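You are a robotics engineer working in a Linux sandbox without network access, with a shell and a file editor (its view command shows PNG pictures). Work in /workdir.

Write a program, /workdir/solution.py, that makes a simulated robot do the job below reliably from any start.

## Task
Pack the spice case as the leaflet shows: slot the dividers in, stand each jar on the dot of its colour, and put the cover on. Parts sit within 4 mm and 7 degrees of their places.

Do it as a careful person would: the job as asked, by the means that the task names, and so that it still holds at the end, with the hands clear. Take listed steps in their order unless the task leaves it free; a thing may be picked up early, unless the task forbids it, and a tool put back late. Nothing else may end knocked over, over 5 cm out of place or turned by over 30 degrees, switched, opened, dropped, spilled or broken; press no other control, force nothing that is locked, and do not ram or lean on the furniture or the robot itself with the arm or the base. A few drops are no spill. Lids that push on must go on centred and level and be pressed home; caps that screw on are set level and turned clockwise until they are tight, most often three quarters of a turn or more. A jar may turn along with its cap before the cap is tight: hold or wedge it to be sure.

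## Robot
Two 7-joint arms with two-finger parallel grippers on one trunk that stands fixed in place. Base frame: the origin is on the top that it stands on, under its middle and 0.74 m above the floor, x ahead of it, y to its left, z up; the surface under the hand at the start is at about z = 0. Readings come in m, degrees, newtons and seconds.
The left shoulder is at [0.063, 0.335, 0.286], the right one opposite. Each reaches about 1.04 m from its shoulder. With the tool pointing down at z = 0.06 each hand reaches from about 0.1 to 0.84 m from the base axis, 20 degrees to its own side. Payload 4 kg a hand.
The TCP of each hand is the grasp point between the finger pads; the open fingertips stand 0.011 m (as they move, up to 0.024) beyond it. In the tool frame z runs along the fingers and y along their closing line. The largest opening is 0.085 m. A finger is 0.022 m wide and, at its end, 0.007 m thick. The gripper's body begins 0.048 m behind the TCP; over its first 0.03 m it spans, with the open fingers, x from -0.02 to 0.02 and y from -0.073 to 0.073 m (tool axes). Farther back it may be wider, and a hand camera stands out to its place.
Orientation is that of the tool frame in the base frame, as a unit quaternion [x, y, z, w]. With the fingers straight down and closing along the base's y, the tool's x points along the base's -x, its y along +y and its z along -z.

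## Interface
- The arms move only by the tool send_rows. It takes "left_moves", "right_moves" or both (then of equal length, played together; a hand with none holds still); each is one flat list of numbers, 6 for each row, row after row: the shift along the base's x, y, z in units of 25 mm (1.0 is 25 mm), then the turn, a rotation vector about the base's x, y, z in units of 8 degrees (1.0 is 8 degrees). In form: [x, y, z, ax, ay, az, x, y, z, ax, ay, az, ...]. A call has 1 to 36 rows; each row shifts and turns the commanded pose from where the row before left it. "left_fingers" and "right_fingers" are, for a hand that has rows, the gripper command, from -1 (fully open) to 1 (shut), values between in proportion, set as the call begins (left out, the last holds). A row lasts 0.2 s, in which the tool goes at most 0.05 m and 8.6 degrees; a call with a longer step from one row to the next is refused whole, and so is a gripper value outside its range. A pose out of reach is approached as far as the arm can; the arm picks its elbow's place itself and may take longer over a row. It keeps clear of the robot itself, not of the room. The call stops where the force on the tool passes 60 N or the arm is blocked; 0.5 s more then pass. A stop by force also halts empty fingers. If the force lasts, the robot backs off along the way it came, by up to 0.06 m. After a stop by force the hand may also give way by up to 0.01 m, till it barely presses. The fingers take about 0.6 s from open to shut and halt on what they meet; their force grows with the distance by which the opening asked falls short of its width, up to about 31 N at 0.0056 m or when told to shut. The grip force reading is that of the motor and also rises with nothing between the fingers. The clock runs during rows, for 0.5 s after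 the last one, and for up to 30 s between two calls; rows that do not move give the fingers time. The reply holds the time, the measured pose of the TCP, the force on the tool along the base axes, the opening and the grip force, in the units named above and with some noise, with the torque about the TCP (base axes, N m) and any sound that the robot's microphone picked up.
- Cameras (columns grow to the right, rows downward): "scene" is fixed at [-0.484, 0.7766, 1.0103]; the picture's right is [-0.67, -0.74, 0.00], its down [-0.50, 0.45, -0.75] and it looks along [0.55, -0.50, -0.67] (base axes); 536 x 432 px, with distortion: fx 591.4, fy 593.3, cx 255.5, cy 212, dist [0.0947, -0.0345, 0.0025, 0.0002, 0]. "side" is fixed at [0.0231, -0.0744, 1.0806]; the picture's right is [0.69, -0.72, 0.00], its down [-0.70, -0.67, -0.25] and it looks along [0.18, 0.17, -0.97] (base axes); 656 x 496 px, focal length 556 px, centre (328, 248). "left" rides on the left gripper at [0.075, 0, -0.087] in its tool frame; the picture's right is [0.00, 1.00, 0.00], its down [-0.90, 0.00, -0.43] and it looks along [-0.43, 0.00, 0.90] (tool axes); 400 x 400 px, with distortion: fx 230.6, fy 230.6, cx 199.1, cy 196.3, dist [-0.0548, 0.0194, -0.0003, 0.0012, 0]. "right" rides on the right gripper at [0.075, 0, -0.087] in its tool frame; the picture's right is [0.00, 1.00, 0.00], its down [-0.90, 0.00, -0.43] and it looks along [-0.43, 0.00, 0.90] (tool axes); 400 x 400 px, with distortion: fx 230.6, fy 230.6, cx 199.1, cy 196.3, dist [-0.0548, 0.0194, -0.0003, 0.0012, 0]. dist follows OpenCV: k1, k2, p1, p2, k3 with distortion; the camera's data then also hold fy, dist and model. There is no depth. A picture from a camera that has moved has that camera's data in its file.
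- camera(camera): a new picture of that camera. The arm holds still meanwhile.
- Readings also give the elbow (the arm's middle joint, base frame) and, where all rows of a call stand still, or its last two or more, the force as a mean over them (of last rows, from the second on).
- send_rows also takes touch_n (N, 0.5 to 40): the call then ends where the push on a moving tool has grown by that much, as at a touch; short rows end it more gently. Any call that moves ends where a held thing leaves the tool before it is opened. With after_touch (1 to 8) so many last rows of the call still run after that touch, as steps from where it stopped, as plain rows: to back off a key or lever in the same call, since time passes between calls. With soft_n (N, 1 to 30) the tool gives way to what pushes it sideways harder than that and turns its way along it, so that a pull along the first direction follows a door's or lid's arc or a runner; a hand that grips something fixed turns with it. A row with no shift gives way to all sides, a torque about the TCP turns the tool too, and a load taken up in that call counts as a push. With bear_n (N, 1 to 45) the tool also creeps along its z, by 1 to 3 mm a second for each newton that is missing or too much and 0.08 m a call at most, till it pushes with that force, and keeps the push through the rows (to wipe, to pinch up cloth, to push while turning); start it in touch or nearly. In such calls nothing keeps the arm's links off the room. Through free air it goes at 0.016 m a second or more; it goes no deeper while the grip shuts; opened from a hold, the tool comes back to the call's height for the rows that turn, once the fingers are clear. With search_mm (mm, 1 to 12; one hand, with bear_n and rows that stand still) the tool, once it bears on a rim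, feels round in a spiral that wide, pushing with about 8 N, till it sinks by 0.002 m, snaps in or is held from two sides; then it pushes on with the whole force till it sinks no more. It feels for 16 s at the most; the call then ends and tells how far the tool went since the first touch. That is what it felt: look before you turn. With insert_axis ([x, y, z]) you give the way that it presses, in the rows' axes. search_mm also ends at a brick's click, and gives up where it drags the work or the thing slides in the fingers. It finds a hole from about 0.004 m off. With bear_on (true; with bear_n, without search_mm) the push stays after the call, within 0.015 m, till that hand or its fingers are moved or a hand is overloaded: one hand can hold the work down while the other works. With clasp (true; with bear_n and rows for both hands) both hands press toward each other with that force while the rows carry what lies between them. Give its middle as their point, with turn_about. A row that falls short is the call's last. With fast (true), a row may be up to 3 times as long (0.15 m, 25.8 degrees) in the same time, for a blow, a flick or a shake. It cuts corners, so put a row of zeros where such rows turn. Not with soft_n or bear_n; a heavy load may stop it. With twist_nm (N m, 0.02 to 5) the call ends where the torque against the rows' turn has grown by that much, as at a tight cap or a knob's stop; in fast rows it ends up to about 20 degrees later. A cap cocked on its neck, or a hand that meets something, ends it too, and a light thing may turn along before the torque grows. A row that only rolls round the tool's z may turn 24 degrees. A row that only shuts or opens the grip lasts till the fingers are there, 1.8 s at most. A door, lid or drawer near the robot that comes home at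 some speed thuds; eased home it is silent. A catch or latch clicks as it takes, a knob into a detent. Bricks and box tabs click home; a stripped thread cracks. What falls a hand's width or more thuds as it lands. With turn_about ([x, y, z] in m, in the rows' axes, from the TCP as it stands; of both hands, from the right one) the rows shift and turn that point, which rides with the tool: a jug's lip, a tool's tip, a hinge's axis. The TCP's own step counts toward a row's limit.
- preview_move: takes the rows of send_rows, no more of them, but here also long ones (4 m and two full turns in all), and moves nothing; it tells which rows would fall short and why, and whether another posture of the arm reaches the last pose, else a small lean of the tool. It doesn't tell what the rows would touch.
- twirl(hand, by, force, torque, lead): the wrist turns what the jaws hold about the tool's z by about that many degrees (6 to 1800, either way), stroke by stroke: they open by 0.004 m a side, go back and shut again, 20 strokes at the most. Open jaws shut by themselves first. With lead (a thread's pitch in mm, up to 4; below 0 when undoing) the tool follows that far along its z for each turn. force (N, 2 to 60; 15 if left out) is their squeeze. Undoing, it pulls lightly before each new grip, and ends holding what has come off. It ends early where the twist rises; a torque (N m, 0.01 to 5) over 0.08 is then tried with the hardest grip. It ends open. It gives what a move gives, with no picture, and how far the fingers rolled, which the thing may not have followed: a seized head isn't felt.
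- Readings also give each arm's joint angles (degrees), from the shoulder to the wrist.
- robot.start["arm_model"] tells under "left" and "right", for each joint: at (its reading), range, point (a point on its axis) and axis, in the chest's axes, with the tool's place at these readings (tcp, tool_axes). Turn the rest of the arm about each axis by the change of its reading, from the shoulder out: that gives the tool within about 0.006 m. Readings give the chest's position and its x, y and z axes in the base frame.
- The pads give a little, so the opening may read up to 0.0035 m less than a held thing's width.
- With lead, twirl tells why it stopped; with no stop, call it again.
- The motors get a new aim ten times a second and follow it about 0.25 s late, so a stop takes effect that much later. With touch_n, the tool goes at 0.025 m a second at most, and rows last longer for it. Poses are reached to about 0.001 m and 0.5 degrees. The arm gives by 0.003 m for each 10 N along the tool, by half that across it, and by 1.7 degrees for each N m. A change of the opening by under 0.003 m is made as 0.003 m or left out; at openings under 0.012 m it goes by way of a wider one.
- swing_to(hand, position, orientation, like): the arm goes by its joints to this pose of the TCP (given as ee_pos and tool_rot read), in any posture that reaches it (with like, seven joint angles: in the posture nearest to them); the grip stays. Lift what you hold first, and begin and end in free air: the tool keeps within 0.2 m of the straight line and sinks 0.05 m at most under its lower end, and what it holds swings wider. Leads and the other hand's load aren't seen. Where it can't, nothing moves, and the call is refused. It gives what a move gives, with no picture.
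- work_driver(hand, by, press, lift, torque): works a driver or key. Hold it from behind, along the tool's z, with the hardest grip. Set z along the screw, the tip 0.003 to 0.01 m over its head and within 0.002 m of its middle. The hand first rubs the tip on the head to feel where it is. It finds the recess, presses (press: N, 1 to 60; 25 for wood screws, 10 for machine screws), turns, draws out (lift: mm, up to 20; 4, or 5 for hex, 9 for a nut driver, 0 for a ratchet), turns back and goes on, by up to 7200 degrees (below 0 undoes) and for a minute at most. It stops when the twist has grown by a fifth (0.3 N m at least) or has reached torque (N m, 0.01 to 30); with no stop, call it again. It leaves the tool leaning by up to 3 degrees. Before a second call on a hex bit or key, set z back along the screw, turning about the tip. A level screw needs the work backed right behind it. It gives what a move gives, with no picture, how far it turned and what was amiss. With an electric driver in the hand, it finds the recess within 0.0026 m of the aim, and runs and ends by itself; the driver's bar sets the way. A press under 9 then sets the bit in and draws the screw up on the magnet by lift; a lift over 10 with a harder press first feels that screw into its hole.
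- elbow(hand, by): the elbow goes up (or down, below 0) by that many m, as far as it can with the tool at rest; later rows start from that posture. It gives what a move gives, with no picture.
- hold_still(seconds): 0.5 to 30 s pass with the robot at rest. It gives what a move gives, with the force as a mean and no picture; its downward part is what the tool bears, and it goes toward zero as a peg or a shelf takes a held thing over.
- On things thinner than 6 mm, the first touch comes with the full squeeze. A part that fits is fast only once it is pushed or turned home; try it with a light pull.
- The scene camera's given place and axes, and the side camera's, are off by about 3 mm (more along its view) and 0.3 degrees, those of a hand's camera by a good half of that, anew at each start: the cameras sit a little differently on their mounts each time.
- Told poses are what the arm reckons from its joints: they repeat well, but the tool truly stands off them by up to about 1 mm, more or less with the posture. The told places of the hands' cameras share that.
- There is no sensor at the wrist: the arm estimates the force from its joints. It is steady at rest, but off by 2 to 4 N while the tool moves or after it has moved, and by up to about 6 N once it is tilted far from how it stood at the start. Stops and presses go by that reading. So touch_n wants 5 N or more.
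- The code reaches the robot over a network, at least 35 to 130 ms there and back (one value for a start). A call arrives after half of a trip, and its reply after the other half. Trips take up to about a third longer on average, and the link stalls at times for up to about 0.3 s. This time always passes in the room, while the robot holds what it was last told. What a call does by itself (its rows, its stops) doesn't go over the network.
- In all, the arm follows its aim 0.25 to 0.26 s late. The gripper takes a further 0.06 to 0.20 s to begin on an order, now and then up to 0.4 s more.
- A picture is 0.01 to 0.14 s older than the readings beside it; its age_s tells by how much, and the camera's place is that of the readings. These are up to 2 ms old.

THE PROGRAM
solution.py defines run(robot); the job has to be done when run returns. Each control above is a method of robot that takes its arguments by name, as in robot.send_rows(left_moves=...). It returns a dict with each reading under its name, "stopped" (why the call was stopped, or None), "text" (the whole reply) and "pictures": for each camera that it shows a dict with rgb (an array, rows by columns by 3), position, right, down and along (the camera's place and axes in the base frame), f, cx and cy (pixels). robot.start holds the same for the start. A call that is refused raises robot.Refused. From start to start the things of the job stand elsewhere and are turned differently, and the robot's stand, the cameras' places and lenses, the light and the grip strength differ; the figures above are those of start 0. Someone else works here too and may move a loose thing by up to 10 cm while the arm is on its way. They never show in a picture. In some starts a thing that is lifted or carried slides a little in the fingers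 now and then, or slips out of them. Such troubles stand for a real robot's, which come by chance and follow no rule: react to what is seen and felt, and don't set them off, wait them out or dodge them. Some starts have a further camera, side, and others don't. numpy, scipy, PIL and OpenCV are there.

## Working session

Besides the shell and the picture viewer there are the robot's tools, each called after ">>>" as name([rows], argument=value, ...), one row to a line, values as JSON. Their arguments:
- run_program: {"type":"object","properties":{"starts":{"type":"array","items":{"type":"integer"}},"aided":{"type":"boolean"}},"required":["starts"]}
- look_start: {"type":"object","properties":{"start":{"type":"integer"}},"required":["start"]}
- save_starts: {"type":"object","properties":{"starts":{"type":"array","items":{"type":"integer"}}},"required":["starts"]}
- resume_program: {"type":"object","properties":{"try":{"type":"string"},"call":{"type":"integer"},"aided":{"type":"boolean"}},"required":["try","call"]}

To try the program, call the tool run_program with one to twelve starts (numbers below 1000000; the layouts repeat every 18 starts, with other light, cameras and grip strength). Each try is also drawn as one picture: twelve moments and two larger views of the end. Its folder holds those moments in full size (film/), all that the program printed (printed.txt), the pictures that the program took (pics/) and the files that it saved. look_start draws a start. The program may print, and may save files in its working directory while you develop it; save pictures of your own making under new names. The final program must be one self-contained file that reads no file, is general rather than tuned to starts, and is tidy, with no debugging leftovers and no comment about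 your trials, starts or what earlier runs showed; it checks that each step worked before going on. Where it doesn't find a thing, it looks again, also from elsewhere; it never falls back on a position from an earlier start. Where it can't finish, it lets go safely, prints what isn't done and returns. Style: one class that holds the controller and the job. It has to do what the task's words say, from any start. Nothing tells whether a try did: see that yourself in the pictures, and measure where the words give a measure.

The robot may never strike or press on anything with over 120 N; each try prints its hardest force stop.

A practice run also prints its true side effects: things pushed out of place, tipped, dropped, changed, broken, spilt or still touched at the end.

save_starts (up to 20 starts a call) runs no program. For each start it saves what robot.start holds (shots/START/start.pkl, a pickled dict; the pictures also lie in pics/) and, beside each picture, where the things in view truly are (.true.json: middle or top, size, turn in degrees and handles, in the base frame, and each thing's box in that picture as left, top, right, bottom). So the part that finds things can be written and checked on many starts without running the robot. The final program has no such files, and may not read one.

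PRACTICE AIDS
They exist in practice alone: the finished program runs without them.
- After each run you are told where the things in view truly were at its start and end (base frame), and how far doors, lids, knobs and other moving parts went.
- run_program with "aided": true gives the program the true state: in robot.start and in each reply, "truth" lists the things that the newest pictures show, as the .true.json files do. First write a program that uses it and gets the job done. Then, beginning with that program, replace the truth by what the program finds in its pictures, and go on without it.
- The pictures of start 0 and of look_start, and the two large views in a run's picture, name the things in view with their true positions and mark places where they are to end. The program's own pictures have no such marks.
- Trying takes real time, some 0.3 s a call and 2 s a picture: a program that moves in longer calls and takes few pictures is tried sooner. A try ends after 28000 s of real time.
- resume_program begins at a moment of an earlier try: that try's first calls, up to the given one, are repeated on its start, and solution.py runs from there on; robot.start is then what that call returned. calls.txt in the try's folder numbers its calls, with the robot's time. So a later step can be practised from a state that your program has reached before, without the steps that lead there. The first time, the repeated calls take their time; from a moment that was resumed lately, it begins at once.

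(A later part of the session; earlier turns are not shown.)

```bash
cd /workdir; cat src/a_head.py src/c_find.py
```

```text
"""Packs the spice case: dividers in, each jar on the dot of its colour, cover on.

Poses are 4 x 4 matrices in the base frame; lengths are in metres, angles in degrees.
A thing's own frame has its origin in the middle of its bottom, x along its length and z up.
"""
import itertools
from collections import Counter
from types import SimpleNamespace

import cv2
import numpy as np
from numpy.linalg import inv, norm
from scipy.ndimage import gaussian_filter
from scipy.optimize import linear_sum_assignment
from scipy.spatial import KDTree
from scipy.spatial.transform import Rotation

HANDS = ("left", "right")
OTHER = {"left": "right", "right": "left"}
SIDE = {"left": 1, "right": -1}
UP = np.array([0.0, 0.0, 1.0])

# The robot: largest opening, TCP to wrist, the arm's two links, and a posture with the elbow up.
OPEN = 0.085
WRIST = 0.309
UPPER_ARM = 0.4208
FOREARM = 0.3143
POSTURE = [-15, 5, 0, 100, 0, 75, -45]
# Hands and loads cross the table above this height.
CRUISE = 0.105

# The case: pitch of its cells, and heights of its floor, its rim, the packed jars and the cover's lower edge.
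CELL = 0.057
FLOOR = 0.004
RIM = 0.05
CAPS = 0.074
COVER_SEAT = 0.0275
CELLS = [(i * CELL, j * CELL) for j in (0.5, -0.5) for i in (1, 0, -1)]

LONG = "long divider"
CROSS = ("first cross divider", "second cross divider")
DIVIDERS = (*CROSS, LONG)
HALF_LENGTH = {LONG: 0.083, **dict.fromkeys(CROSS, 0.0545)}
JARS = ("mint", "paprika", "turmeric", "sumac", "pepper", "salt")
# The leaflet's steps; within a step the order is free.
STEPS = ((LONG,), CROSS, JARS[:3], JARS[3:], ("cover",))
# The rack is the board with slots in which the dividers come, the tray the plain board for the jars.
THINGS = ("leaflet", "case", "cover", "rack", "tray", "basket", LONG, *CROSS, *JARS)
SLOTS = {LONG: [(0, -0.035, 0.009)], **dict.fromkeys(CROSS, [(-0.068, -0.105, 0.009), (0.068, -0.105, 0.009)])}

# Where the hands look from to see the whole table: target, distance, heading and slope of the view.
SURVEY = {"left": [((0.37, 0.48, 0), 0.44, 70, 30), ((0.27, 0.4, 0), 0.42, 200, 30),
                   ((0.27, 0.2, 0), 0.4, 195, 32), ((0.42, 0.3, 0), 0.45, -90, 12),
                   ((0.35, 0.03, 0), 0.42, -90, 18)],
          "right": [((0.25, -0.15, 0), 0.44, 105, 30), ((0.4, -0.3, 0), 0.44, -135, 30),
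                    ((0.25, -0.2, 0), 0.44, -90, 30), ((0.35, -0.4, 0), 0.44, -45, 30),
                    ((0.4, -0.45, 0), 0.44, -150, 30)]}
TABLE = (-0.05, 0.75, -0.75, 0.75)

# Middle and tolerance of log(red / green) and log(blue / green) against the table top,
# and of the log brightness against the bright parts of the picture.
COLOURS = {"mint": ((-0.82, -0.3, -0.6), (0.36, 0.36, 1.6)),
           "paprika": ((1.08, 0.1, -0.4), (0.52, 0.36, 1.6)),
           "turmeric": ((0.15, -1.5, -0.2), (0.28, 0.85, 1.5)),
           "sumac": ((0.5, 1.02, -0.8), (0.36, 0.45, 1.5)),
           "pepper": ((-0.1, 0.32, -2.0), (0.25, 0.3, 1.0)),
           "salt": ((-0.72, 0.9, -0.6), (0.34, 0.3, 1.5)),
           "teal": ((-0.7, 0.4, -0.8), (0.25, 0.17, 1.2)),
           "walnut": ((0.2, -0.14, -0.7), (0.12, 0.2, 0.9)),
           "birch": ((0.05, -0.1, -0.7), (0.14, 0.2, 1.2)),
           "white": ((-0.13, 0.28, 0.15), (0.1, 0.12, 0.45)),
           "cream": ((-0.11, 0.21, -0.1), (0.09, 0.1, 0.5)),
           "grey": ((-0.21, 0.33, -0.7), (0.12, 0.15, 0.95)),
           "table": ((0, 0, -0.2), (0.13, 0.22, 0.8)),
           "ground": ((-0.07, 0.12, -0.2), (0.3, 0.45, 1.0))}


def shift(x=0.0, y=0.0, z=0.0):
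    pose = np.eye(4)
    pose[:3, 3] = x, y, z
    return pose


def turn(x=0.0, y=0.0, z=0.0):
    pose = np.eye(4)
    pose[:3, :3] = cv2.Rodrigues(np.radians([x, y, z]))[0]
    return pose


def apply(pose, points):
    return np.asarray(points) @ np.swapaxes(pose[..., :3, :3], -1, -2) + pose[..., None, :3, 3]


def rotvec(pose):
    return Rotation.from_matrix(pose[..., :3, :3]).as_rotvec(degrees=True)


def unit(vectors):
    return vectors / np.maximum(norm(vectors, axis=-1, keepdims=True), 1e-9)


def angle(a, b):
    return np.degrees(np.arccos(np.clip((a * b).sum(-1), -1, 1)))


def swing(a, b):
    """The shortest rotation vector that turns direction a into direction b."""
    return unit(np.cross(a, b)) * angle(a, b)[..., None]


def heading(vectors):
    return np.degrees(np.arctan2(vectors[..., 1], vectors[..., 0]))


def wrap(degrees):
    return (degrees + 180) % 360 - 180


def near(a, b, distance, degrees):
    return norm(a[:3, 3] - b[:3, 3]) < distance and norm(rotvec(a @ inv(b))) < degrees


def middle(pose):
    """A point inside a thing."""
    return apply(pose, [(0, 0, 0.03)])[0]


def excess(value, scale):
    """A cost that begins where a value passes zero."""
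    return (np.maximum(value, 0) / scale) ** 2


def loop(corners):
    return list(zip(corners, corners[1:] + corners[:1]))


def rectangle(x, y, z):
    return [(x, y, z), (-x, y, z), (-x, -y, z), (x, -y, z)]


def box_edges(x, y, low, high):
    bottom, top = rectangle(x, y, low), rectangle(x, y, high)
    return loop(bottom) + loop(top) + list(zip(bottom, top))


def circle(radius, z, x=0.0, y=0.0, count=28):
    return [(x + radius * np.cos(a), y + radius * np.sin(a), z) for a in np.arange(count) * 2 * np.pi / count]


def fingertip(opening):
    """How far the fingertips stand beyond the TCP."""
    return 0.024 - 0.013 * (opening / OPEN) ** 2.4


DOWN = turn(y=180)
UPSIDE_DOWN = shift(z=0.044) @ turn(x=180)
CAMERA_MOUNT = shift(0.075, 0, -0.0872) @ turn(y=-25.5) @ turn(z=90)
HOME = {hand: shift(0.35, SIDE[hand] * 0.36, 0.3) @ turn(z=180 + SIDE[hand] * 60) @ DOWN for hand in HANDS}


class Packer:
    """Sees with the hand cameras, plans for both arms and packs the case."""

    def __init__(self, robot):
        self.robot = robot
        self.random = np.random.default_rng(0)
        self.things = {}  # poses of the loose things that have been found
        self.sources = {}  # the pictures in which each was found
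        self.packed = {}  # poses of the packed things in the case's frame
        self.skew = dict.fromkeys(CROSS, 0)  # how far each cross divider stands askew
        self.cells = {}  # each jar's place in the case's frame
        self.load = None  # what a hand holds, and how
        self.watched = None  # the pose of the holding hand that the free hand is watching
        self.overview = []  # the latest pictures of the whole table
        self.first_overview = []
        self.edge = dict.fromkeys(HANDS, 0.5)  # how far the table reaches on each side
        self.fences = []  # solids that fill the room beside the table
        self.cleared = Counter()  # how often one thing has been moved for the sake of another
        self.missed = []  # tool poses at which a grasp has failed
        self.shapes = {name: self.shape(name) for name in (*THINGS, "pads") if name != "case"}
        self.shapes["case"] = self.case_shape()
        self.grips = {name: self.kinds_of_grip(name) for step in STEPS for name in step}
        self.mount = {hand: CAMERA_MOUNT for hand in HANDS}
        self.table = {hand: np.array([0.19, -0.4, 0]) for hand in HANDS}
        self.tool, self.width, self.elbow, self.joints = {}, {}, {}, {}
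        self.note(robot.start)
        model = robot.start["arm_model"]
        self.shoulder = {hand: np.add(robot.start["chest position"], model[hand]["point"][1]) for hand in HANDS}
        self.roll_sense = {hand: -np.sign(np.dot(model[hand]["axis"][6], model[hand]["tool_axes"][2]))
                           for hand in HANDS}

    # ------------------------------------------------------------------ finding things

    def evidence(self, pictures, look, points):
        """How much the pictures show a look at points (rows by columns by 3); a deep look counts in steep views."""
        total = count = 0.0
        for picture in pictures:
            pixels, _, inside = self.project(picture, points)
            pixels = pixels.astype(np.float32)
            inside = inside * cv2.remap(picture.clear, pixels, None, cv2.INTER_NEAREST)
            if look.startswith("deep "):
                inside = inside * 2 * unit(self.eye(picture)[:3, 3] - points)[..., 2] ** 12
            match = self.match(picture, look.removeprefix("deep "))
            total = total + inside * cv2.remap(match, pixels, None, cv2.INTER_LINEAR) / 255
            count = count + inside
        return (total / (count + 0.1)).astype(np.float32)

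    def colouring(self, name, pose, pictures):
        """How well the pictures' colours fit the thing at a pose, from 0 to 1."""
        groups = [np.mean([self.evidence(pictures, look, apply(pose, [[point]])) for look, point in group])
                  for group in self.shapes[name].marks]
        return np.prod(groups) ** (1 / len(groups))

    def scan(self, name, stances, pictures, area, extra_marks=()):
        """Poses in an area (x from, x to, y from, y to) at which all groups of the thing's marks fit, best first."""
        step, marks = 0.004, [*self.shapes[name].marks, *extra_marks]
        pad = int(max(norm(point) for group in marks for _, point in group) / step) + 12
        xs, ys = (np.arange(low - pad * step, high + pad * step, step) for low, high in (area[:2], area[2:]))
        floor = np.dstack([*np.meshgrid(xs, ys, indexing="ij"), np.zeros((len(xs), len(ys)))])
        layers, peaks = {}, []

        def layer(look, point):
            i, j, k = np.round(point / step).astype(int)
            if (look, k) not in layers:
                layers[look, k] = self.evidence(pictures, look, floor + (0, 0, k * step))
            return layers[look, k][pad + i:len(xs) - pad + i, pad + j:len(ys) - pad + j]

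        for stance in stances:
            score = np.prod([sum(layer(look, apply(stance, [point])[0]) for look, point in group) / len(group)
                             for group in marks], 0)
            tops = np.argwhere((score == cv2.dilate(score, np.ones((9, 9)))) & (score > 0.25 ** len(marks)))
            for i, j in tops[np.argsort(-score[tuple(tops.T)])[:10]]:
                peaks.append((score[i, j], shift(xs[pad + i], ys[pad + j]) @ stance))
        return [pose for _, pose in sorted(peaks, key=lambda peak: -peak[0])]

    def support(self, pictures, segments):
        """In how many of the pictures a straight edge runs along each segment (any shape by 2 by 3)."""
        total = 0.0
        for picture in pictures:
            pixels = self.project(picture, segments)[0] @ (1, 1j)
            line = pixels[..., 1] - pixels[..., 0]
            points = pixels[..., :1] + line[..., None] * np.linspace(0.06, 0.94, 10) + (0.5 + 0.5j)
            columns, rows = points.real.astype(int), points.imag.astype(int)
            inside = (columns >= 0) & (columns < picture.size[0]) & (rows >= 0) & (rows < picture.size[1])
            grain = (self.grain(picture)[rows * inside, columns * inside] * inside).mean(-1)
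            total = total + np.maximum(-(grain * line.conj() ** 2).real, 0) / (np.abs(line) ** 2 + 40)
        return total

    def strange_edges(self, pictures, area):
        """Long straight edges over an area that belong to no known thing, plainest first."""
        heights = np.array(list(itertools.product(np.arange(0, 0.09, 0.003), repeat=2)))
        solids, found = self.solids(self.others()), []
        for picture in pictures:
            eye = self.eye(picture)
            grey = (70 * np.log(picture.tone.mean(-1).clip(0) / 10 + 1)).clip(0, 255).astype(np.uint8)
            lines = cv2.createLineSegmentDetector().detect(grey)[0]
            for ends in [] if lines is None else lines.reshape(-1, 2, 2):
                rays = np.column_stack([(ends - picture.centre) / picture.focal, (1, 1)]) @ eye[:3, :3].T
                if rays[:, 2].max() > -0.2 or not picture.clear[tuple(ends.mean(0)[::-1].astype(int))]:
                    continue
                segments = eye[:3, 3] + rays * ((heights - eye[2, 3]) / rays[:, 2])[..., None]
                level, centres = norm(segments[:, 1, :2] - segments[:, 0, :2], axis=1), segments.mean(1)[:, :2]
                segments = segments[(level > 0.035) & (level < 0.175) & (np.ptp(heights, axis=1) < level)
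                                    & ((centres > area[::2]) & (centres < area[1::2])).all(1)]
                if len(segments):
                    scores = self.support([p for p in pictures if p is not picture], segments)
                    best = segments[scores.argmax()]
                    if np.mean(self.gap(np.linspace(*best, 6), solids) < 0.002) < 0.6:
                        found.append((scores.max(), best))
        return [segment for _, segment in sorted(found, key=lambda each: -each[0])]

    @staticmethod
    def sides(name):
        """The four sides of a divider."""
        half = HALF_LENGTH[name]
        return np.array(loop([(half, 0, 0), (half, 0, 0.044), (-half, 0, 0.044), (-half, 0, 0)]))

    def fallen(self, name, pictures, area):
        """Poses of a divider that has one of the strange edges as its own, best first."""
        half, found = HALF_LENGTH[name], []
        body = np.array([(x, 0, z) for x in np.linspace(-half, half, 7) for z in (0.002, 0.022, 0.042)])
        for start, end in self.strange_edges(pictures, area)[:80]:
            play = half - norm(end - start) / 2 + 0.004
            if play > 0:
                along = unit(end - start)
                edge = shift(*(start + end) / 2) @ turn(z=heading(along)) @ turn(y=angle(along, UP) - 90)
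                poses = np.array([edge @ shift(x) @ turn(x=roll)
                                  for x in np.arange(-play, play, 0.004) for roll in range(0, 360, 8)])
                poses = poses[apply(poses, body)[..., 2].min(1) > -0.004]
                scores = self.support(pictures, apply(poses[:, None], self.sides(name))).sum(1)
                scores *= 1 - np.mean(self.gap(apply(poses, body), self.solids(self.others(name))) < 0.001, axis=1)
                found += [(scores[i], poses[i]) for i in np.argsort(-scores)[:1]]
        return [pose for _, pose in sorted(found, key=lambda each: -each[0])]

    def lying(self, name, pictures, area):
        """Poses of a divider that lies flat; on the table's wood little more shows than its dark notches."""
        notches = self.shapes[name].edges[12:].reshape(-1, 4, 2, 3).mean(1)
        slits = np.linspace(notches[:, 0], notches[:, 1], 4).reshape(-1, 3)
        beyond = 2 * notches.mean(1) * (1, 1, 0) - notches.mean(1) + (0, 0, 0.044)
        marks = [[("slit", point) for point in slits],
                 [("no slit", point) for point in np.vstack([slits + (0.01, 0, 0), slits - (0.01, 0, 0), beyond])]]
        stances = [shift(z=height) @ turn(z=z) @ turn(x=90) @ shift(z=-0.022)
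                   for height in (0.003, 0.011) for z in range(0, 360, 5)]
        return self.scan(name, stances, pictures, area, marks)

    @staticmethod
    def alike(name, a, b, distance, degrees):
        """Whether two poses of a thing are nearly the same, its symmetries aside."""
        turned = angle(a[:3, 2], b[:3, 2])
        if name not in JARS:
            twist = angle(a[:3, 0], b[:3, 0])
            turned = max(turned, twist if name in ("case", "rack") else min(twist, 180 - twist))
        return turned < degrees and norm(middle(a) - middle(b)) < distance

    def slots(self, name):
        return [self.things["rack"] @ shift(*slot) for slot in SLOTS.get(name, ())] if "rack" in self.things else []

    def in_slot(self, name, pose):
        return any(self.alike(name, pose, slot, 0.015, 10) for slot in self.slots(name))

    def homes(self, name):
        """Where a thing belongs: in the board's slots and in the case."""
        return self.slots(name) + ([self.places(name)[0]] if self.cells and name in sum(STEPS, ()) else [])

    def prospects(self, name, pictures, area):
        """Lists of poses at which a thing may be: where it belongs, where it may rest, where it may have fallen."""
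        yield self.homes(name)
        if name in JARS:
            def stances(heights, tilts):
                return [shift(z=height) @ turn(z=z) @ turn(y=tilt) @ shift(z=-0.035)
                        for height in heights for tilt in tilts for z in range(0, 360 if tilt % 180 else 1, 30)]

            yield self.scan(name, stances([0.04], [0]) + stances([0.029], [90]), pictures, area)
            yield self.scan(name, stances(np.arange(0.036, 0.11, 0.016), range(0, 181, 30)), pictures, area)
        elif name in DIVIDERS:
            yield self.fallen(name, pictures, area)
            yield self.lying(name, pictures, area)
        elif name == "cover":
            yield self.scan(name, [shift(z=0.008) @ turn(z=z) for z in range(0, 180, 4)], pictures, area)
            propped = ((0.04, 0, 0), (0.07, 0, 0), (0.028, 25, 0), (0.028, 0, 18), (0.04, 40, 0), (0.045, 0, 30))
            yield self.scan(name, [shift(z=height) @ turn(z=z) @ turn(x, y)
                                   for z in range(0, 360, 8) for height, x, y in propped], pictures, area)
        elif name == "basket":
            poses = np.array([shift(x, y) for x in np.arange(0.25, 0.45, 0.004) for y in np.arange(0.4, 0.8, 0.004)])
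            scores = self.support(pictures, apply(poses[:, None], self.shapes[name].edges)).sum(1)
            yield poses[np.argsort(-scores)[:200]]
        else:
            turns = range(-30, 31, 5) if name == "leaflet" else range(0, 360, 6)
            poses = self.scan(name, [turn(z=z) for z in turns], pictures, area)
            yield poses
            yield [pose for pose in poses if norm(pose[:3, 3] - poses[0][:3, 3]) > 0.18]

    def loose_guess(self, name, pose, scale=1.0):
        """A guess for a thing that rests somewhere near a pose; a narrow one lays a nearly flat divider flat."""
        if name in JARS:
            spread, axes = (0.005, 0.005, 0.005, 9, 9, 0), pose @ shift(z=0.035)
        elif self.in_slot(name, pose):
            spread, axes = (0.005, 0.004, 0.0005, 1, 0.2, 2), pose @ shift(z=0.022)
        elif name in DIVIDERS and scale < 1 and apply(pose, self.sides(name))[..., 2].max() < 0.0065:
            axes = shift(*apply(pose, [(0, 0, 0.022)])[0, :2], 0.0015)
            axes = axes @ turn(z=heading(pose[:3, 0])) @ turn(x=90 * np.sign(pose[2, 1]))
            spread, pose = (0.004, 0.0002, 0.004, 0.2, 2.5, 0.1), axes @ shift(z=-0.022)
        elif name in DIVIDERS:
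            spread, axes = (0.004, 0.004, 0.004, 5, 2.5, 2.5), pose @ shift(z=0.022)
        elif name == "cover":
            spread, axes = (0.006, 0.006, 0.004, 3, 3, 3), pose @ shift(z=0.04)
        else:
            pose = axes = shift(z=-pose[2, 3]) @ pose
            spread = (0.005, 0.005, 0.001, 0, 0, 3)
        return self.guess(name, pose, np.multiply(spread, scale), axes)

    def others(self, *names):
        """The poses of all things but the named ones, a held one included."""
        poses = dict(self.things)
        if self.load:
            poses[self.load.name] = self.tool[self.load.hand] @ self.load.grip
        return {name: pose for name, pose in poses.items() if name not in names}

    def possible(self, name, pose, margin):
        """Whether a thing can be at a pose: not mostly within a margin of others, under the table or in mid-air."""
        body = apply(pose, [point for _, point in self.shapes[name].marks[0]])
        outline = self.load_balls(name, pose)[:, :3]
        solids = self.solids(self.others(name, "leaflet", *DIVIDERS * (name == "rack")))
        resting = np.minimum(outline[:, 2], self.gap(outline, solids)).min() < 0.018
        return resting and outline[:, 2].min() > -0.007 and np.mean(self.gap(body, solids) < margin) < 0.45

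    def refine(self, name, pose, pictures):
        """Fits a thing that rests near a pose, and rates how well edges and colours bear it out."""
        def fitted(pose, scale):
            return self.fit([self.loose_guess(name, pose, scale)], pictures, self.others(name))[0]

        guess = fitted(pose, 1)
        if name in JARS and guess.quality < 0.56:
            guess = fitted(guess.pose, 1)
        if guess.quality > 0.4:
            guess = fitted(guess.pose, 0.6)
        guess.colour = self.colouring(name, guess.pose, pictures)
        least_quality = 0.48
        least_colour = 0.3 if name == "case" else 0.1 if self.in_slot(name, pose) else 1 - guess.quality
        if self.astray(name, guess.pose):
            notched = max(self.notched(name, each, pictures) for each in (guess.pose, guess.pose @ UPSIDE_DOWN))
            guess.quality += 0.3 * max(notched - 0.25, 0)
            least_quality, least_colour = 0.48 if notched > 0.35 else 0.6, 0.6 if guess.quality < 0.7 else 0.4
        guess.likely = (guess.quality > least_quality and guess.colour > least_colour
                        and self.possible(name, guess.pose, 0))
        return guess

    def astray(self, name, pose):
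        """Whether a thing is a divider that stands neither in a slot nor in its place."""
        return name in DIVIDERS and not any(self.alike(name, pose, home, 0.015, 8) for home in self.homes(name))

    def notched(self, name, pose, pictures):
        """How plainly the best of the pictures show a divider's notches, from 0 to 1."""
        edges = apply(pose, self.shapes[name].edges[12:])
        return np.sort([self.support([picture], edges).mean() for picture in pictures])[-3:].mean()

    def find(self, name, pictures, area=TABLE):
        """Notes the free pose at which the thing fits the pictures best; tells whether it fits anywhere."""
        guesses = []
        for poses in self.prospects(name, pictures, area):
            tried = []
            for pose in poses:
                if len(tried) >= (3 if any(guess.quality > 0.58 and guess.colour > 0.62 for guess in guesses) else 16):
                    break
                new = not any(self.alike(name, pose, other, 0.02, 25) for other in tried)
                if new and self.possible(name, pose, 0.001):
                    tried.append(pose)
                    guesses.append(self.refine(name, pose, pictures))
            best = max((guess for guess in guesses if guess.likely), key=lambda guess: 2 * guess.quality + guess.colour,
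                       default=None)
            if best and best.quality > 0.56:
                break
        if best:
            self.things[name], self.sources[name] = best.pose, pictures
            if self.astray(name, best.pose):
                self.things[name] = max(best.pose, best.pose @ UPSIDE_DOWN,
                                        key=lambda pose: self.notched(name, pose, pictures))
        return best is not None
```

```bash
cd /workdir; cat src/b_see.py
```

```text
    # ------------------------------------------------------------------ shapes

    @staticmethod
    def shape(name):
        """A thing in its own frame: solids (boxes and cylinders), edges, round sides and groups of colour marks."""
        def marked(look, points):
            return [(look, point) for point in points]

        solids, edges, sides, marks = [], [], [], []
        if name == "cover":
            solids = [(shift(z=0.0238), (0.092, 0.0635, 0.0238)), (shift(z=0.06), (0.03, 0.003, 0.014))]
            edges = box_edges(0.0918, 0.0633, 0, 0.0476) + loop(rectangle(0.028, 0.003, 0.074))[::2]
            edges += loop(rectangle(0.035, 0.003, 0.0476))
            marks = [marked("teal", rectangle(0.085, 0.056, 0.047) + rectangle(0.085, 0.02, 0.047)
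                            + rectangle(0.03, 0.056, 0.047) + rectangle(0.085, 0.056, 0.008)),
                     marked("no teal", rectangle(0.11, 0.03, 0.025) + rectangle(0.05, 0.082, 0.025)
                            + [(x, 0, 0.064) for x in (-0.02, -0.01, 0, 0.01, 0.02)])]
        elif name == "leaflet":
            slope = turn(y=28.4)
            solids = [(slope @ shift(0.003, 0, 0.15), (0.003, 0.21, 0.151)), (shift(0.13, 0, 0.06), (0.06, 0.21, 0.06))]
            edges = loop(list(apply(slope @ shift(z=0.15) @ turn(y=90), rectangle(0.15, 0.21, 0))))
            heights = (0.008, 0.1, 0.2)
            marks = [marked("white", apply(slope, [(0, y, z) for y in (-0.2, -0.1, 0, 0.1, 0.2) for z in heights])),
                     marked("no white", [(-0.02, y, 0) for y in (-0.15, -0.05, 0.05, 0.15)]
                            + list(apply(slope, [(0, y, z) for y in (-0.23, 0.23) for z in heights])))]
        elif name == "basket":
            solids, edges = [(shift(z=0.045), (0.145, 0.11, 0.045))], box_edges(0.145, 0.11, 0, 0.09)[:8]
            marks = [marked("cream", [(x, -0.106, z) for x in (-0.12, -0.06, 0) for z in (0.05, 0.08)])]
        elif name in ("rack", "tray"):
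            solids, edges = [(shift(z=0.004), (0.135, 0.14, 0.004))], loop(rectangle(0.135, 0.14, 0.009))
            marks = [marked("grey", [(x, y, 0.005)
                                     for x in (-0.12, -0.06, 0, 0.06, 0.12) for y in (-0.125, -0.06, -0.01, 0.125)]),
                     marked("no grey", rectangle(0.15, 0.1, 0) + rectangle(0.15, 0.03, 0) + rectangle(0.07, 0.155, 0))]
            if name == "rack":
                marks.insert(0, [])
                for slot, half in zip(SLOTS[LONG] + SLOTS[CROSS[0]], (0.05, 0.033, 0.033)):
                    solids.append((shift(*slot) @ shift(z=0.008), (half, 0.008, 0.008)))
                    edges += list(apply(shift(*slot), box_edges(half, 0.008, 0, 0.016)[4:]))
                    marks[0] += marked("birch", [np.add(slot, (x * half, 0, 0.034)) for x in (-1.3, -0.5, 0.5, 1.3)])
        elif name == "pads":
            for s in (-1, 1):
                edges += [((0.0102, s * 0.0432, 0.0085), (0.0102, s * 0.049, 0.0085)),
                          ((0.0072, s * 0.04235, 0.0105), (-0.005, s * 0.04235, 0.0105)),
                          ((-0.0108, s * 0.0425, 0.0035), (-0.0108, s * 0.0425, -0.0225)),
                          ((0.0112, s * 0.0489, 0.0045), (0.0112, s * 0.0489, -0.0235)),
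                          ((0.0112, s * 0.04375, 0.0045), (0.0112, s * 0.04375, -0.0235)),
                          ((0.0112, s * 0.044, -0.0266), (0.0112, s * 0.0485, -0.0266))]
        elif name in DIVIDERS:
            half = HALF_LENGTH[name]
            solids = [(shift(z=0.022), (half, 0.0015, 0.022))]
            notches = [(x, 0.024, 0.04) for x in (-CELL / 2, CELL / 2)] if name == LONG else [(0, 0.004, 0.02)]
            edges = box_edges(half, 0.0015, 0, 0.044)
            edges += [((x + dx, y, low), (x + dx, y, high))
                      for x, low, high in notches for dx in (-0.002, 0.002) for y in (-0.0015, 0.0015)]
            marks = [marked("birch",
                            [(x, 0, z) for x in np.linspace(0.008 - half, half - 0.008, 6) for z in (0.02, 0.036)])]
        else:
            solids = [(shift(z=0.0235), (0.025, 0.021)), (shift(z=0.046), (0.021, 0.0025)),
                      (shift(z=0.06), (0.018, 0.01))]
            rings = [(0.01645, 0.07), (0.018, 0.0687), (0.018, 0.0528)]
            rings += [(0.025, z) for z in (0.0444, 0.041, 0.0075, 0.003)]
            for radius, z in rings:
                edges += loop(circle(radius, z))
            sides = [(0.025, 0.004, 0.044), (0.018, 0.054, 0.068)]
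            marks = [marked(name, circle(0.011, 0.063, count=7) + circle(0.017, 0.036, count=3)
                            + circle(0.017, 0.01, count=3)),
                     marked("no " + name, circle(0.045, 0.035, count=8) + circle(0.034, 0.07, count=4))]
            if name == "pepper":
                marks.append(marked("ground", circle(0.05, 0.01, count=8)))
        return SimpleNamespace(solids=solids, edges=np.array(edges), sides=sides, marks=marks)

    def case_shape(self):
        """The case together with its dots and what is packed in it."""
        solids = [(shift(s * 0.0858, 0, RIM / 2), (0.00175, 0.059, RIM / 2)) for s in (-1, 1)]
        solids += [(shift(0, s * 0.0573, RIM / 2), (0.0875, 0.00175, RIM / 2)) for s in (-1, 1)]
        solids += [(shift(z=FLOOR / 2), (0.0875, 0.059, FLOOR / 2))] + self.solids(self.packed)
        outer = box_edges(0.0875, 0.059, 0, RIM)
        edges = outer[:4] + outer[8:] + loop(rectangle(0.0862, 0.0577, RIM)) + box_edges(0.084, 0.0555, FLOOR, RIM)
        for name in set(DIVIDERS) & set(self.packed):
            edges += list(apply(self.packed[name], self.shapes[name].edges))
        walls = rectangle(0.085, 0.03, 0.03) + rectangle(0.06, 0.056, 0.03) + rectangle(0.02, 0.056, 0.03)
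        dots = []
        for look, cell in self.cells.items() or [("dot", cell) for cell in CELLS]:
            edges += loop(circle(0.0165, FLOOR, *cell, 20))
            look, height = (look, CAPS - 0.005) if look in self.packed else ("deep " + look, FLOOR)
            dots += [(look, point) for point in circle(0.009, height, *cell, 3)]
        return SimpleNamespace(solids=solids, edges=np.array(edges), sides=[],
                               marks=[[("walnut", point) for point in walls], dots])

    @staticmethod
    def hand_balls(opening):
        """Balls (x, y, z, radius) in the tool frame that cover the wrist, the camera and the fingers."""
        end, half = fingertip(opening), opening / 2
        balls = [(0, 0, -z, 0.042) for z in (0.125, 0.16, 0.2, 0.24, 0.28, 0.32)]
        balls += [(0.083, 0, -0.1, 0.022), (0.055, 0, -0.115, 0.014), (-0.04, 0, -0.097, 0.025), (0, 0, -0.07, 0.024)]
        for s in (-1, 1):
            balls += [(x, s * (half + 0.0035), end - z, 0.004) for x in (-0.007, 0.007) for z in (0.004, 0.012)]
            balls += [(x, s * (half + 0.007), end - 0.024, 0.007) for x in (-0.004, 0.004)]
            balls += [(x, s * (half + 0.016), end - 0.047, 0.013) for x in (-0.006, 0.006)]
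            balls += [(0, s * (0.036 + 0.22 * opening), end - 0.07, 0.02), (0, s * 0.05, -0.075, 0.02),
                      (0.06, s * 0.025, -0.157, 0.025)]
        return np.array(balls)

    @staticmethod
    def hand_solids(tool, opening):
        """Solids that cover the wrist, the camera and the fingers."""
        end, half = fingertip(opening), opening / 2
        solids = [(shift(z=-0.078), (0.022, 0.062, 0.032)), (shift(z=-0.24), (0.045, 0.14)),
                  (shift(0.0675, 0, -0.1315), (0.0375, 0.05, 0.0535)), (shift(-0.035, 0, -0.097), (0.03, 0.025, 0.025))]
        for s in (-1, 1):
            solids += [(shift(0, s * (half + 0.0045), end - 0.019), (0.0115, 0.005, 0.0195)),
                       (shift(0, s * (half + 0.012), end - 0.03), (0.009, 0.007, 0.018)),
                       (shift(0, s * (half * 0.8 + 0.03), end - 0.062), (0.02, 0.026, 0.024))]
        return [(tool @ place, size) for place, size in solids]

    def solids(self, poses):
        return [(pose @ place, size) for name, pose in poses.items() for place, size in self.shapes[name].solids]

    @staticmethod
    def gap(points, solids):
        """How far each point lies outside the nearest solid."""
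        gap = np.full(points.shape[:-1], np.inf)
        for pose, size in solids:
            local = np.abs((points - pose[:3, 3]) @ pose[:3, :3])
            if len(size) == 2:
                local = np.stack([norm(local[..., :2], axis=-1), local[..., 2]], -1)
            over = local - size
            gap = np.minimum(gap, norm(np.maximum(over, 0), axis=-1) + np.minimum(over.max(-1), 0))
        return gap

    # ------------------------------------------------------------------ pictures

    def develop(self, hand, shot):
        """An undistorted picture in log colours, with the tool's pose and both grippers' solids."""
        lens = np.array([[shot["f"], 0, shot["cx"] - 0.5], [0, shot["f"], shot["cy"] - 0.5], [0, 0, 1]])
        taken = lens.copy()
        taken[1, 1] = shot.get("fy", shot["f"])
        maps = cv2.initUndistortRectifyMap(taken, np.array(shot.get("dist", np.zeros(5))), None, lens,
                                           shot["rgb"].shape[1::-1], cv2.CV_32FC1)
        rgb = cv2.remap(shot["rgb"].astype(np.float32), *maps, cv2.INTER_CUBIC, borderMode=cv2.BORDER_REPLICATE).clip(0)
        axes = Rotation.from_matrix(np.array([shot["right"], shot["down"], shot["along"]]).T).as_matrix()
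        self.tool[hand][:3, :3] = axes @ CAMERA_MOUNT[:3, :3].T
        level = np.log(cv2.GaussianBlur(rgb, (0, 0), 1.0) + 4)
        bright = level.max(-1) - np.percentile(level[:len(level) // 2].max(-1), 80)
        tone = cv2.GaussianBlur(rgb, (0, 0), 0.6)
        picture = SimpleNamespace(
            hand=hand, tool=self.tool[hand].copy(), focal=shot["f"], centre=lens[:2, 2],
            size=np.array(rgb.shape[1::-1]), tone=2.5 * tone - 1.5 * tone.mean(-1, keepdims=True), matches={},
            colour=np.dstack([level[..., 0] - level[..., 1], level[..., 2] - level[..., 1], bright]).astype(np.float16),
            grippers=sum((self.hand_solids(self.tool[h], self.width[h]) for h in HANDS), []))
        pixels = np.dstack(np.meshgrid(*(np.arange(1.5, n, 4) for n in picture.size)))
        rays = np.dstack([(pixels - picture.centre) / picture.focal, np.ones(pixels.shape[:2])])
        eye = self.eye(picture)
        clear = ~self.hidden(eye[:3, 3], apply(eye, rays.reshape(-1, 3)), picture.grippers, 0.002)
        picture.clear = cv2.resize(clear.reshape(rays.shape[:2]).astype(np.uint8), rgb.shape[1::-1])
        return picture

    def eye(self, picture):
        return picture.tool @ self.mount[picture.hand]

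    def project(self, picture, points):
        """Pixels of points, their depths, and which of them fall inside the picture."""
        local = apply(inv(self.eye(picture)), points)
        depth = np.maximum(local[..., 2], 1e-3)
        pixels = local[..., :2] / depth[..., None] * picture.focal + picture.centre
        return pixels, depth, (depth > 0.04) & ((pixels > 3) & (pixels < picture.size - 4)).all(-1)

    def match(self, picture, look):
        """How well each pixel fits a look, from 0 to 255: a colour, any dot's colour, a dark slit, or their absence."""
        if look.startswith("no "):
            return 255 - self.match(picture, look[3:])
        if look == "dot":
            return np.max([self.match(picture, jar) for jar in JARS], 0)
        if look == "slit" and look not in picture.matches:
            depth = cv2.morphologyEx(np.log(picture.tone.mean(-1).clip(0) + 10), cv2.MORPH_BLACKHAT, np.ones((7, 7)))
            picture.matches[look] = cv2.dilate((depth * 600 - 40).clip(0, 255).astype(np.uint8), np.ones((3, 3)))
        if look not in picture.matches:
            colour, tolerance = COLOURS[look]
            apart = (((picture.colour - self.table[picture.hand] - colour) / tolerance) ** 2).sum(-1)
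            picture.matches[look] = (255.5 / (1 + apart ** 3)).astype(np.uint8)
        return picture.matches[look]

    @staticmethod
    def grain(picture):
        """For each pixel a complex number: the square of the direction across its edge, scaled by how plain that is."""
        if "grain" not in picture.matches:
            slope = cv2.Sobel(picture.tone, -1, 1, 0, scale=1 / 8) + 1j * cv2.Sobel(picture.tone, -1, 0, 1, scale=1 / 8)
            power = (np.abs(slope) ** 2).sum(-1) + (0.05 * (picture.tone.mean(-1) + 25)) ** 2
            picture.matches["grain"] = gaussian_filter((slope ** 2).sum(-1) / power, 0.7) * picture.clear
        return picture.matches["grain"]

    @staticmethod
    def hidden(eye, points, solids, margin):
        """Which points lie behind solids that are grown by a margin."""
        blocked = np.zeros(len(points), bool)
        for pose, size in solids:
            start, ray = (eye - pose[:3, 3]) @ pose[:3, :3], (points - eye) @ pose[:3, :3] + 1e-9
            half = np.array((size[0],) * (3 - len(size)) + tuple(size)) + margin
            a, b = (-half - start) / ray, (half - start) / ray
            enter, leave = np.minimum(a, b).max(1), np.maximum(a, b).min(1)
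            if len(size) == 2:
                square = (ray[:, :2] ** 2).sum(1)
                nearest = -(ray[:, :2] @ start[:2]) / square
                root = np.sqrt(np.maximum(nearest ** 2 - (start[:2] @ start[:2] - half[0] ** 2) / square, 0))
                enter, leave = np.maximum(enter, nearest - root), np.minimum(leave, nearest + root)
            blocked |= (enter < leave) & (enter < 1) & (enter > 0)
        return blocked

    # ------------------------------------------------------------------ fitting shapes to edges

    def outline(self, name, pose, picture, others):
        """Points on the edges of a thing that the picture can show, and their directions."""
        shape, eye = self.shapes[name], self.eye(picture)[:3, 3]
        edges = list(shape.edges)
        local = apply(inv(pose), [eye])[0]
        for (radius, low, high), s in itertools.product(shape.sides, (-1, 1)):
            if norm(local[:2]) > radius:
                a = np.radians(heading(local)) + s * np.arccos(radius / norm(local[:2]))
                edges.append([(radius * np.cos(a), radius * np.sin(a), z) for z in (low, high)])
        edges = apply(pose, np.array(edges))
        spans = edges[:, 1] - edges[:, 0]
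        spacing = 4 * norm(pose[:3, 3] - eye) / picture.focal
        counts = np.ceil(norm(spans, axis=1) / spacing).astype(int)
        which = np.repeat(np.arange(len(edges)), counts)
        points = edges[which, 0] + spans[which] * np.concatenate([(np.arange(n) + 0.5) / n for n in counts])[:, None]
        steps = spans[which] / counts[which, None]
        keep = self.project(picture, points)[2] & ~self.hidden(eye, points, self.solids({name: pose}), -0.0004)
        if name != "pads":
            keep[keep] = ~self.hidden(eye, points[keep], picture.grippers + self.solids(others), 0.001)
        return points[keep], steps[keep]

    def edge_data(self, name, pose, picture, others, reach):
        """Per outline point: the offsets and strengths of the picture's edges across it, and
        how many pixels the point moves across its edge for each metre that it moves in space."""
        points, steps = self.outline(name, pose, picture, others)
        if len(points) < 3:
            return None
        pixels, depth, _ = self.project(picture, points)
        along = self.project(picture, points + steps)[0] - pixels
        weight = np.minimum(norm(along, axis=1) / 4, 1)
        along = unit(along)
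        across = along[:, ::-1] * (-1, 1)
        offsets = np.arange(-reach - 1.5, reach + 1.6, 0.5)
        lines = [(pixels + k * along)[:, None] + offsets[:, None] * across[:, None] for k in (-1.5, 0, 1.5)]
        profile = sum(cv2.remap(picture.tone, line.astype(np.float32), None, cv2.INTER_LINEAR,
                                borderMode=cv2.BORDER_REPLICATE) for line in lines) / 3
        slope = norm(profile[:, 3:] - profile[:, :-3], axis=-1) / 1.5
        before, here, after = slope[:, :-2], slope[:, 1:-1], slope[:, 2:]
        faint = 0.06 * (profile[:, 2:-3].mean(-1) + 25)
        peaks = np.where((here > before) & (here >= after), here ** 2 / (here ** 2 + faint ** 2), 0)
        places = offsets[2:-3] + 0.25 + 0.25 * (after - before) / np.maximum(2 * here - before - after, 1e-6)
        best = np.argsort(-peaks, axis=1)[:, :2 + int(reach / 2.5)]
        tilt = -(across * (pixels - picture.centre)).sum(1) / picture.focal
        gain = np.column_stack([across, tilt]) @ self.eye(picture)[:3, :3].T * (picture.focal / depth)[:, None]
        return SimpleNamespace(points=points, gain=gain, weight=weight, strength=np.take_along_axis(peaks, best, 1),
                               offset=np.take_along_axis(places, best, 1).clip(-reach - 1, reach + 1))

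    @staticmethod
    def guess(name, pose, spread, axes):
        """A thing's pose with its uncertainty: three shifts and three turns, along the given axes."""
        return SimpleNamespace(name=name, prior=pose, pose=pose, axes=axes, spread=np.array(spread, float),
                               change=np.zeros(6), quality=0.0, seen=0.0)

    @staticmethod
    def nudge(guess, change):
        guess.change = guess.change + change
        step = guess.change * guess.spread
        guess.pose = guess.axes @ shift(*step[:3]) @ turn(*step[3:]) @ inv(guess.axes) @ guess.prior

    @staticmethod
    def slopes(guess, data):
        """Pixels that each outline point moves for one spread of each of the guess's six freedoms."""
        axes = guess.axes[:3, :3]
        moment = np.cross(data.points - guess.axes[:3, 3], data.gain)
        return np.hstack([data.gain @ axes, np.radians(moment @ axes)]) * guess.spread

    def snap(self, guess, pictures, others):
        """Searches within the guess's uncertainty for the pose whose outline meets the most edges."""
        nearest = min(norm(self.eye(p)[:3, 3] - guess.pose[:3, 3]) / p.focal for p in pictures)
        doubt = 2.5 * guess.spread[:3].max() + 0.0015 * guess.spread[3:].max()
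        reach = float(np.clip(np.ceil(doubt / nearest), 4, 22))
        found = [d for d in (self.edge_data(guess.name, guess.pose, p, others, reach) for p in pictures) if d]
        if not found:
            return
        slopes = np.vstack([self.slopes(guess, d) for d in found])
        offset = np.vstack([d.offset for d in found])
        strength = np.vstack([d.strength * d.weight[:, None] for d in found])
        grid = np.arange(-reach - 3, reach + 3, 0.25, dtype=np.float32)
        apart = (grid[:, None] - offset[:, None].astype(np.float32)) ** 2
        pool = np.zeros((1, 6))
        for width in (reach, reach / 2, 3.0, 1.8, 1.1, 0.7):
            scatter = np.linalg.cholesky(inv(slopes.T @ slopes / len(slopes) * 3 / width ** 2 + np.eye(6) * 0.7))
            offspring = np.repeat(pool, 1200 // len(pool), 0) + self.random.normal(size=(1200, 6)) @ scatter.T
            pool = np.vstack([pool, offspring])
            table = (strength[:, None] / (1 + apart / (0.5 + 0.25 * width) ** 2)).max(-1)
            cells = ((pool @ slopes.T - grid[0]) * 4 + 0.5).astype(int).clip(0, len(grid) - 1)
            score = table[np.arange(len(table)), cells].sum(1) - ((pool + guess.change) ** 2).sum(1)
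            pool = pool[np.argsort(-score)[:30]]
        self.nudge(guess, pool[0])

    def polish(self, guesses, pictures, others):
        """Fits all guesses together by least squares; every picture but the first may be a little out of place."""
        size = 6 * len(guesses) + 3 * len(pictures)
        slack = np.zeros((len(pictures), 3))
        for width in (1.5, 1.1, 0.8, 0.8):
            normal = np.eye(size)
            pull = -np.concatenate([g.change for g in guesses] + [slack.ravel()])
            for i, guess in enumerate(guesses):
                scene = {**others, **{g.name: g.pose for g in guesses if g is not guess}}
                met = guess.seen = 0.0
                for j, picture in enumerate(pictures):
                    data = self.edge_data(guess.name, guess.pose, picture, scene, 4)
                    if not data:
                        continue
                    give = -data.gain * (0.0 if j == 0 else 0.0003 if picture.hand == pictures[0].hand else 0.001)
                    rows = np.zeros((len(give), size))
                    rows[:, 6 * i:6 * i + 6] = self.slopes(guess, data)
                    rows[:, 6 * len(guesses) + 3 * j:][:, :3] = give
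                    miss = data.offset - (give @ slack[j])[:, None]
                    fit = data.strength / (1 + (miss / width) ** 2) ** 2
                    miss, fit = np.take_along_axis(miss, fit.argmax(1)[:, None], 1)[:, 0], fit.max(1) * data.weight
                    normal += (rows.T * fit) @ rows
                    pull += (rows.T * fit) @ miss
                    met, guess.seen = met + np.sqrt(fit * data.weight).sum(), guess.seen + data.weight.sum()
                guess.quality = met / (guess.seen + 3)
            step = 1.3 * np.linalg.solve(normal, pull)
            slack += step[6 * len(guesses):].reshape(-1, 3)
            for i, guess in enumerate(guesses):
                self.nudge(guess, step[6 * i:6 * i + 6])

    def fit(self, guesses, pictures, others):
        for guess in guesses:
            self.snap(guess, pictures, {**others, **{g.name: g.pose for g in guesses if g is not guess}})
        self.polish(guesses, pictures, others)
        return guesses

    def calibrate(self, hand, pictures):
        """Takes the table's colour as the camera's reference, and finds its true mount from the open finger pads."""
        colours = np.vstack([p.colour[:p.size[1] // 2:3, ::3].reshape(-1, 3) for p in pictures]).astype(float)
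        wood = (np.abs(colours - (0.22, -0.42, 0)) < (0.2, 0.32, 0.45)).all(1)
        self.table[hand] = np.median(colours[wood], axis=0) * (1, 1, 0)
        steady = [SimpleNamespace(**{**vars(p), "tool": np.eye(4)}) for p in pictures]
        pads = self.guess("pads", np.eye(4), (0.002, 0.002, 0.002, 0.2, 0.2, 0.2), shift(*CAMERA_MOUNT[:3, 3]))
        self.fit([pads], steady, {})
        self.mount[hand] = inv(pads.pose) @ self.mount[hand]
```

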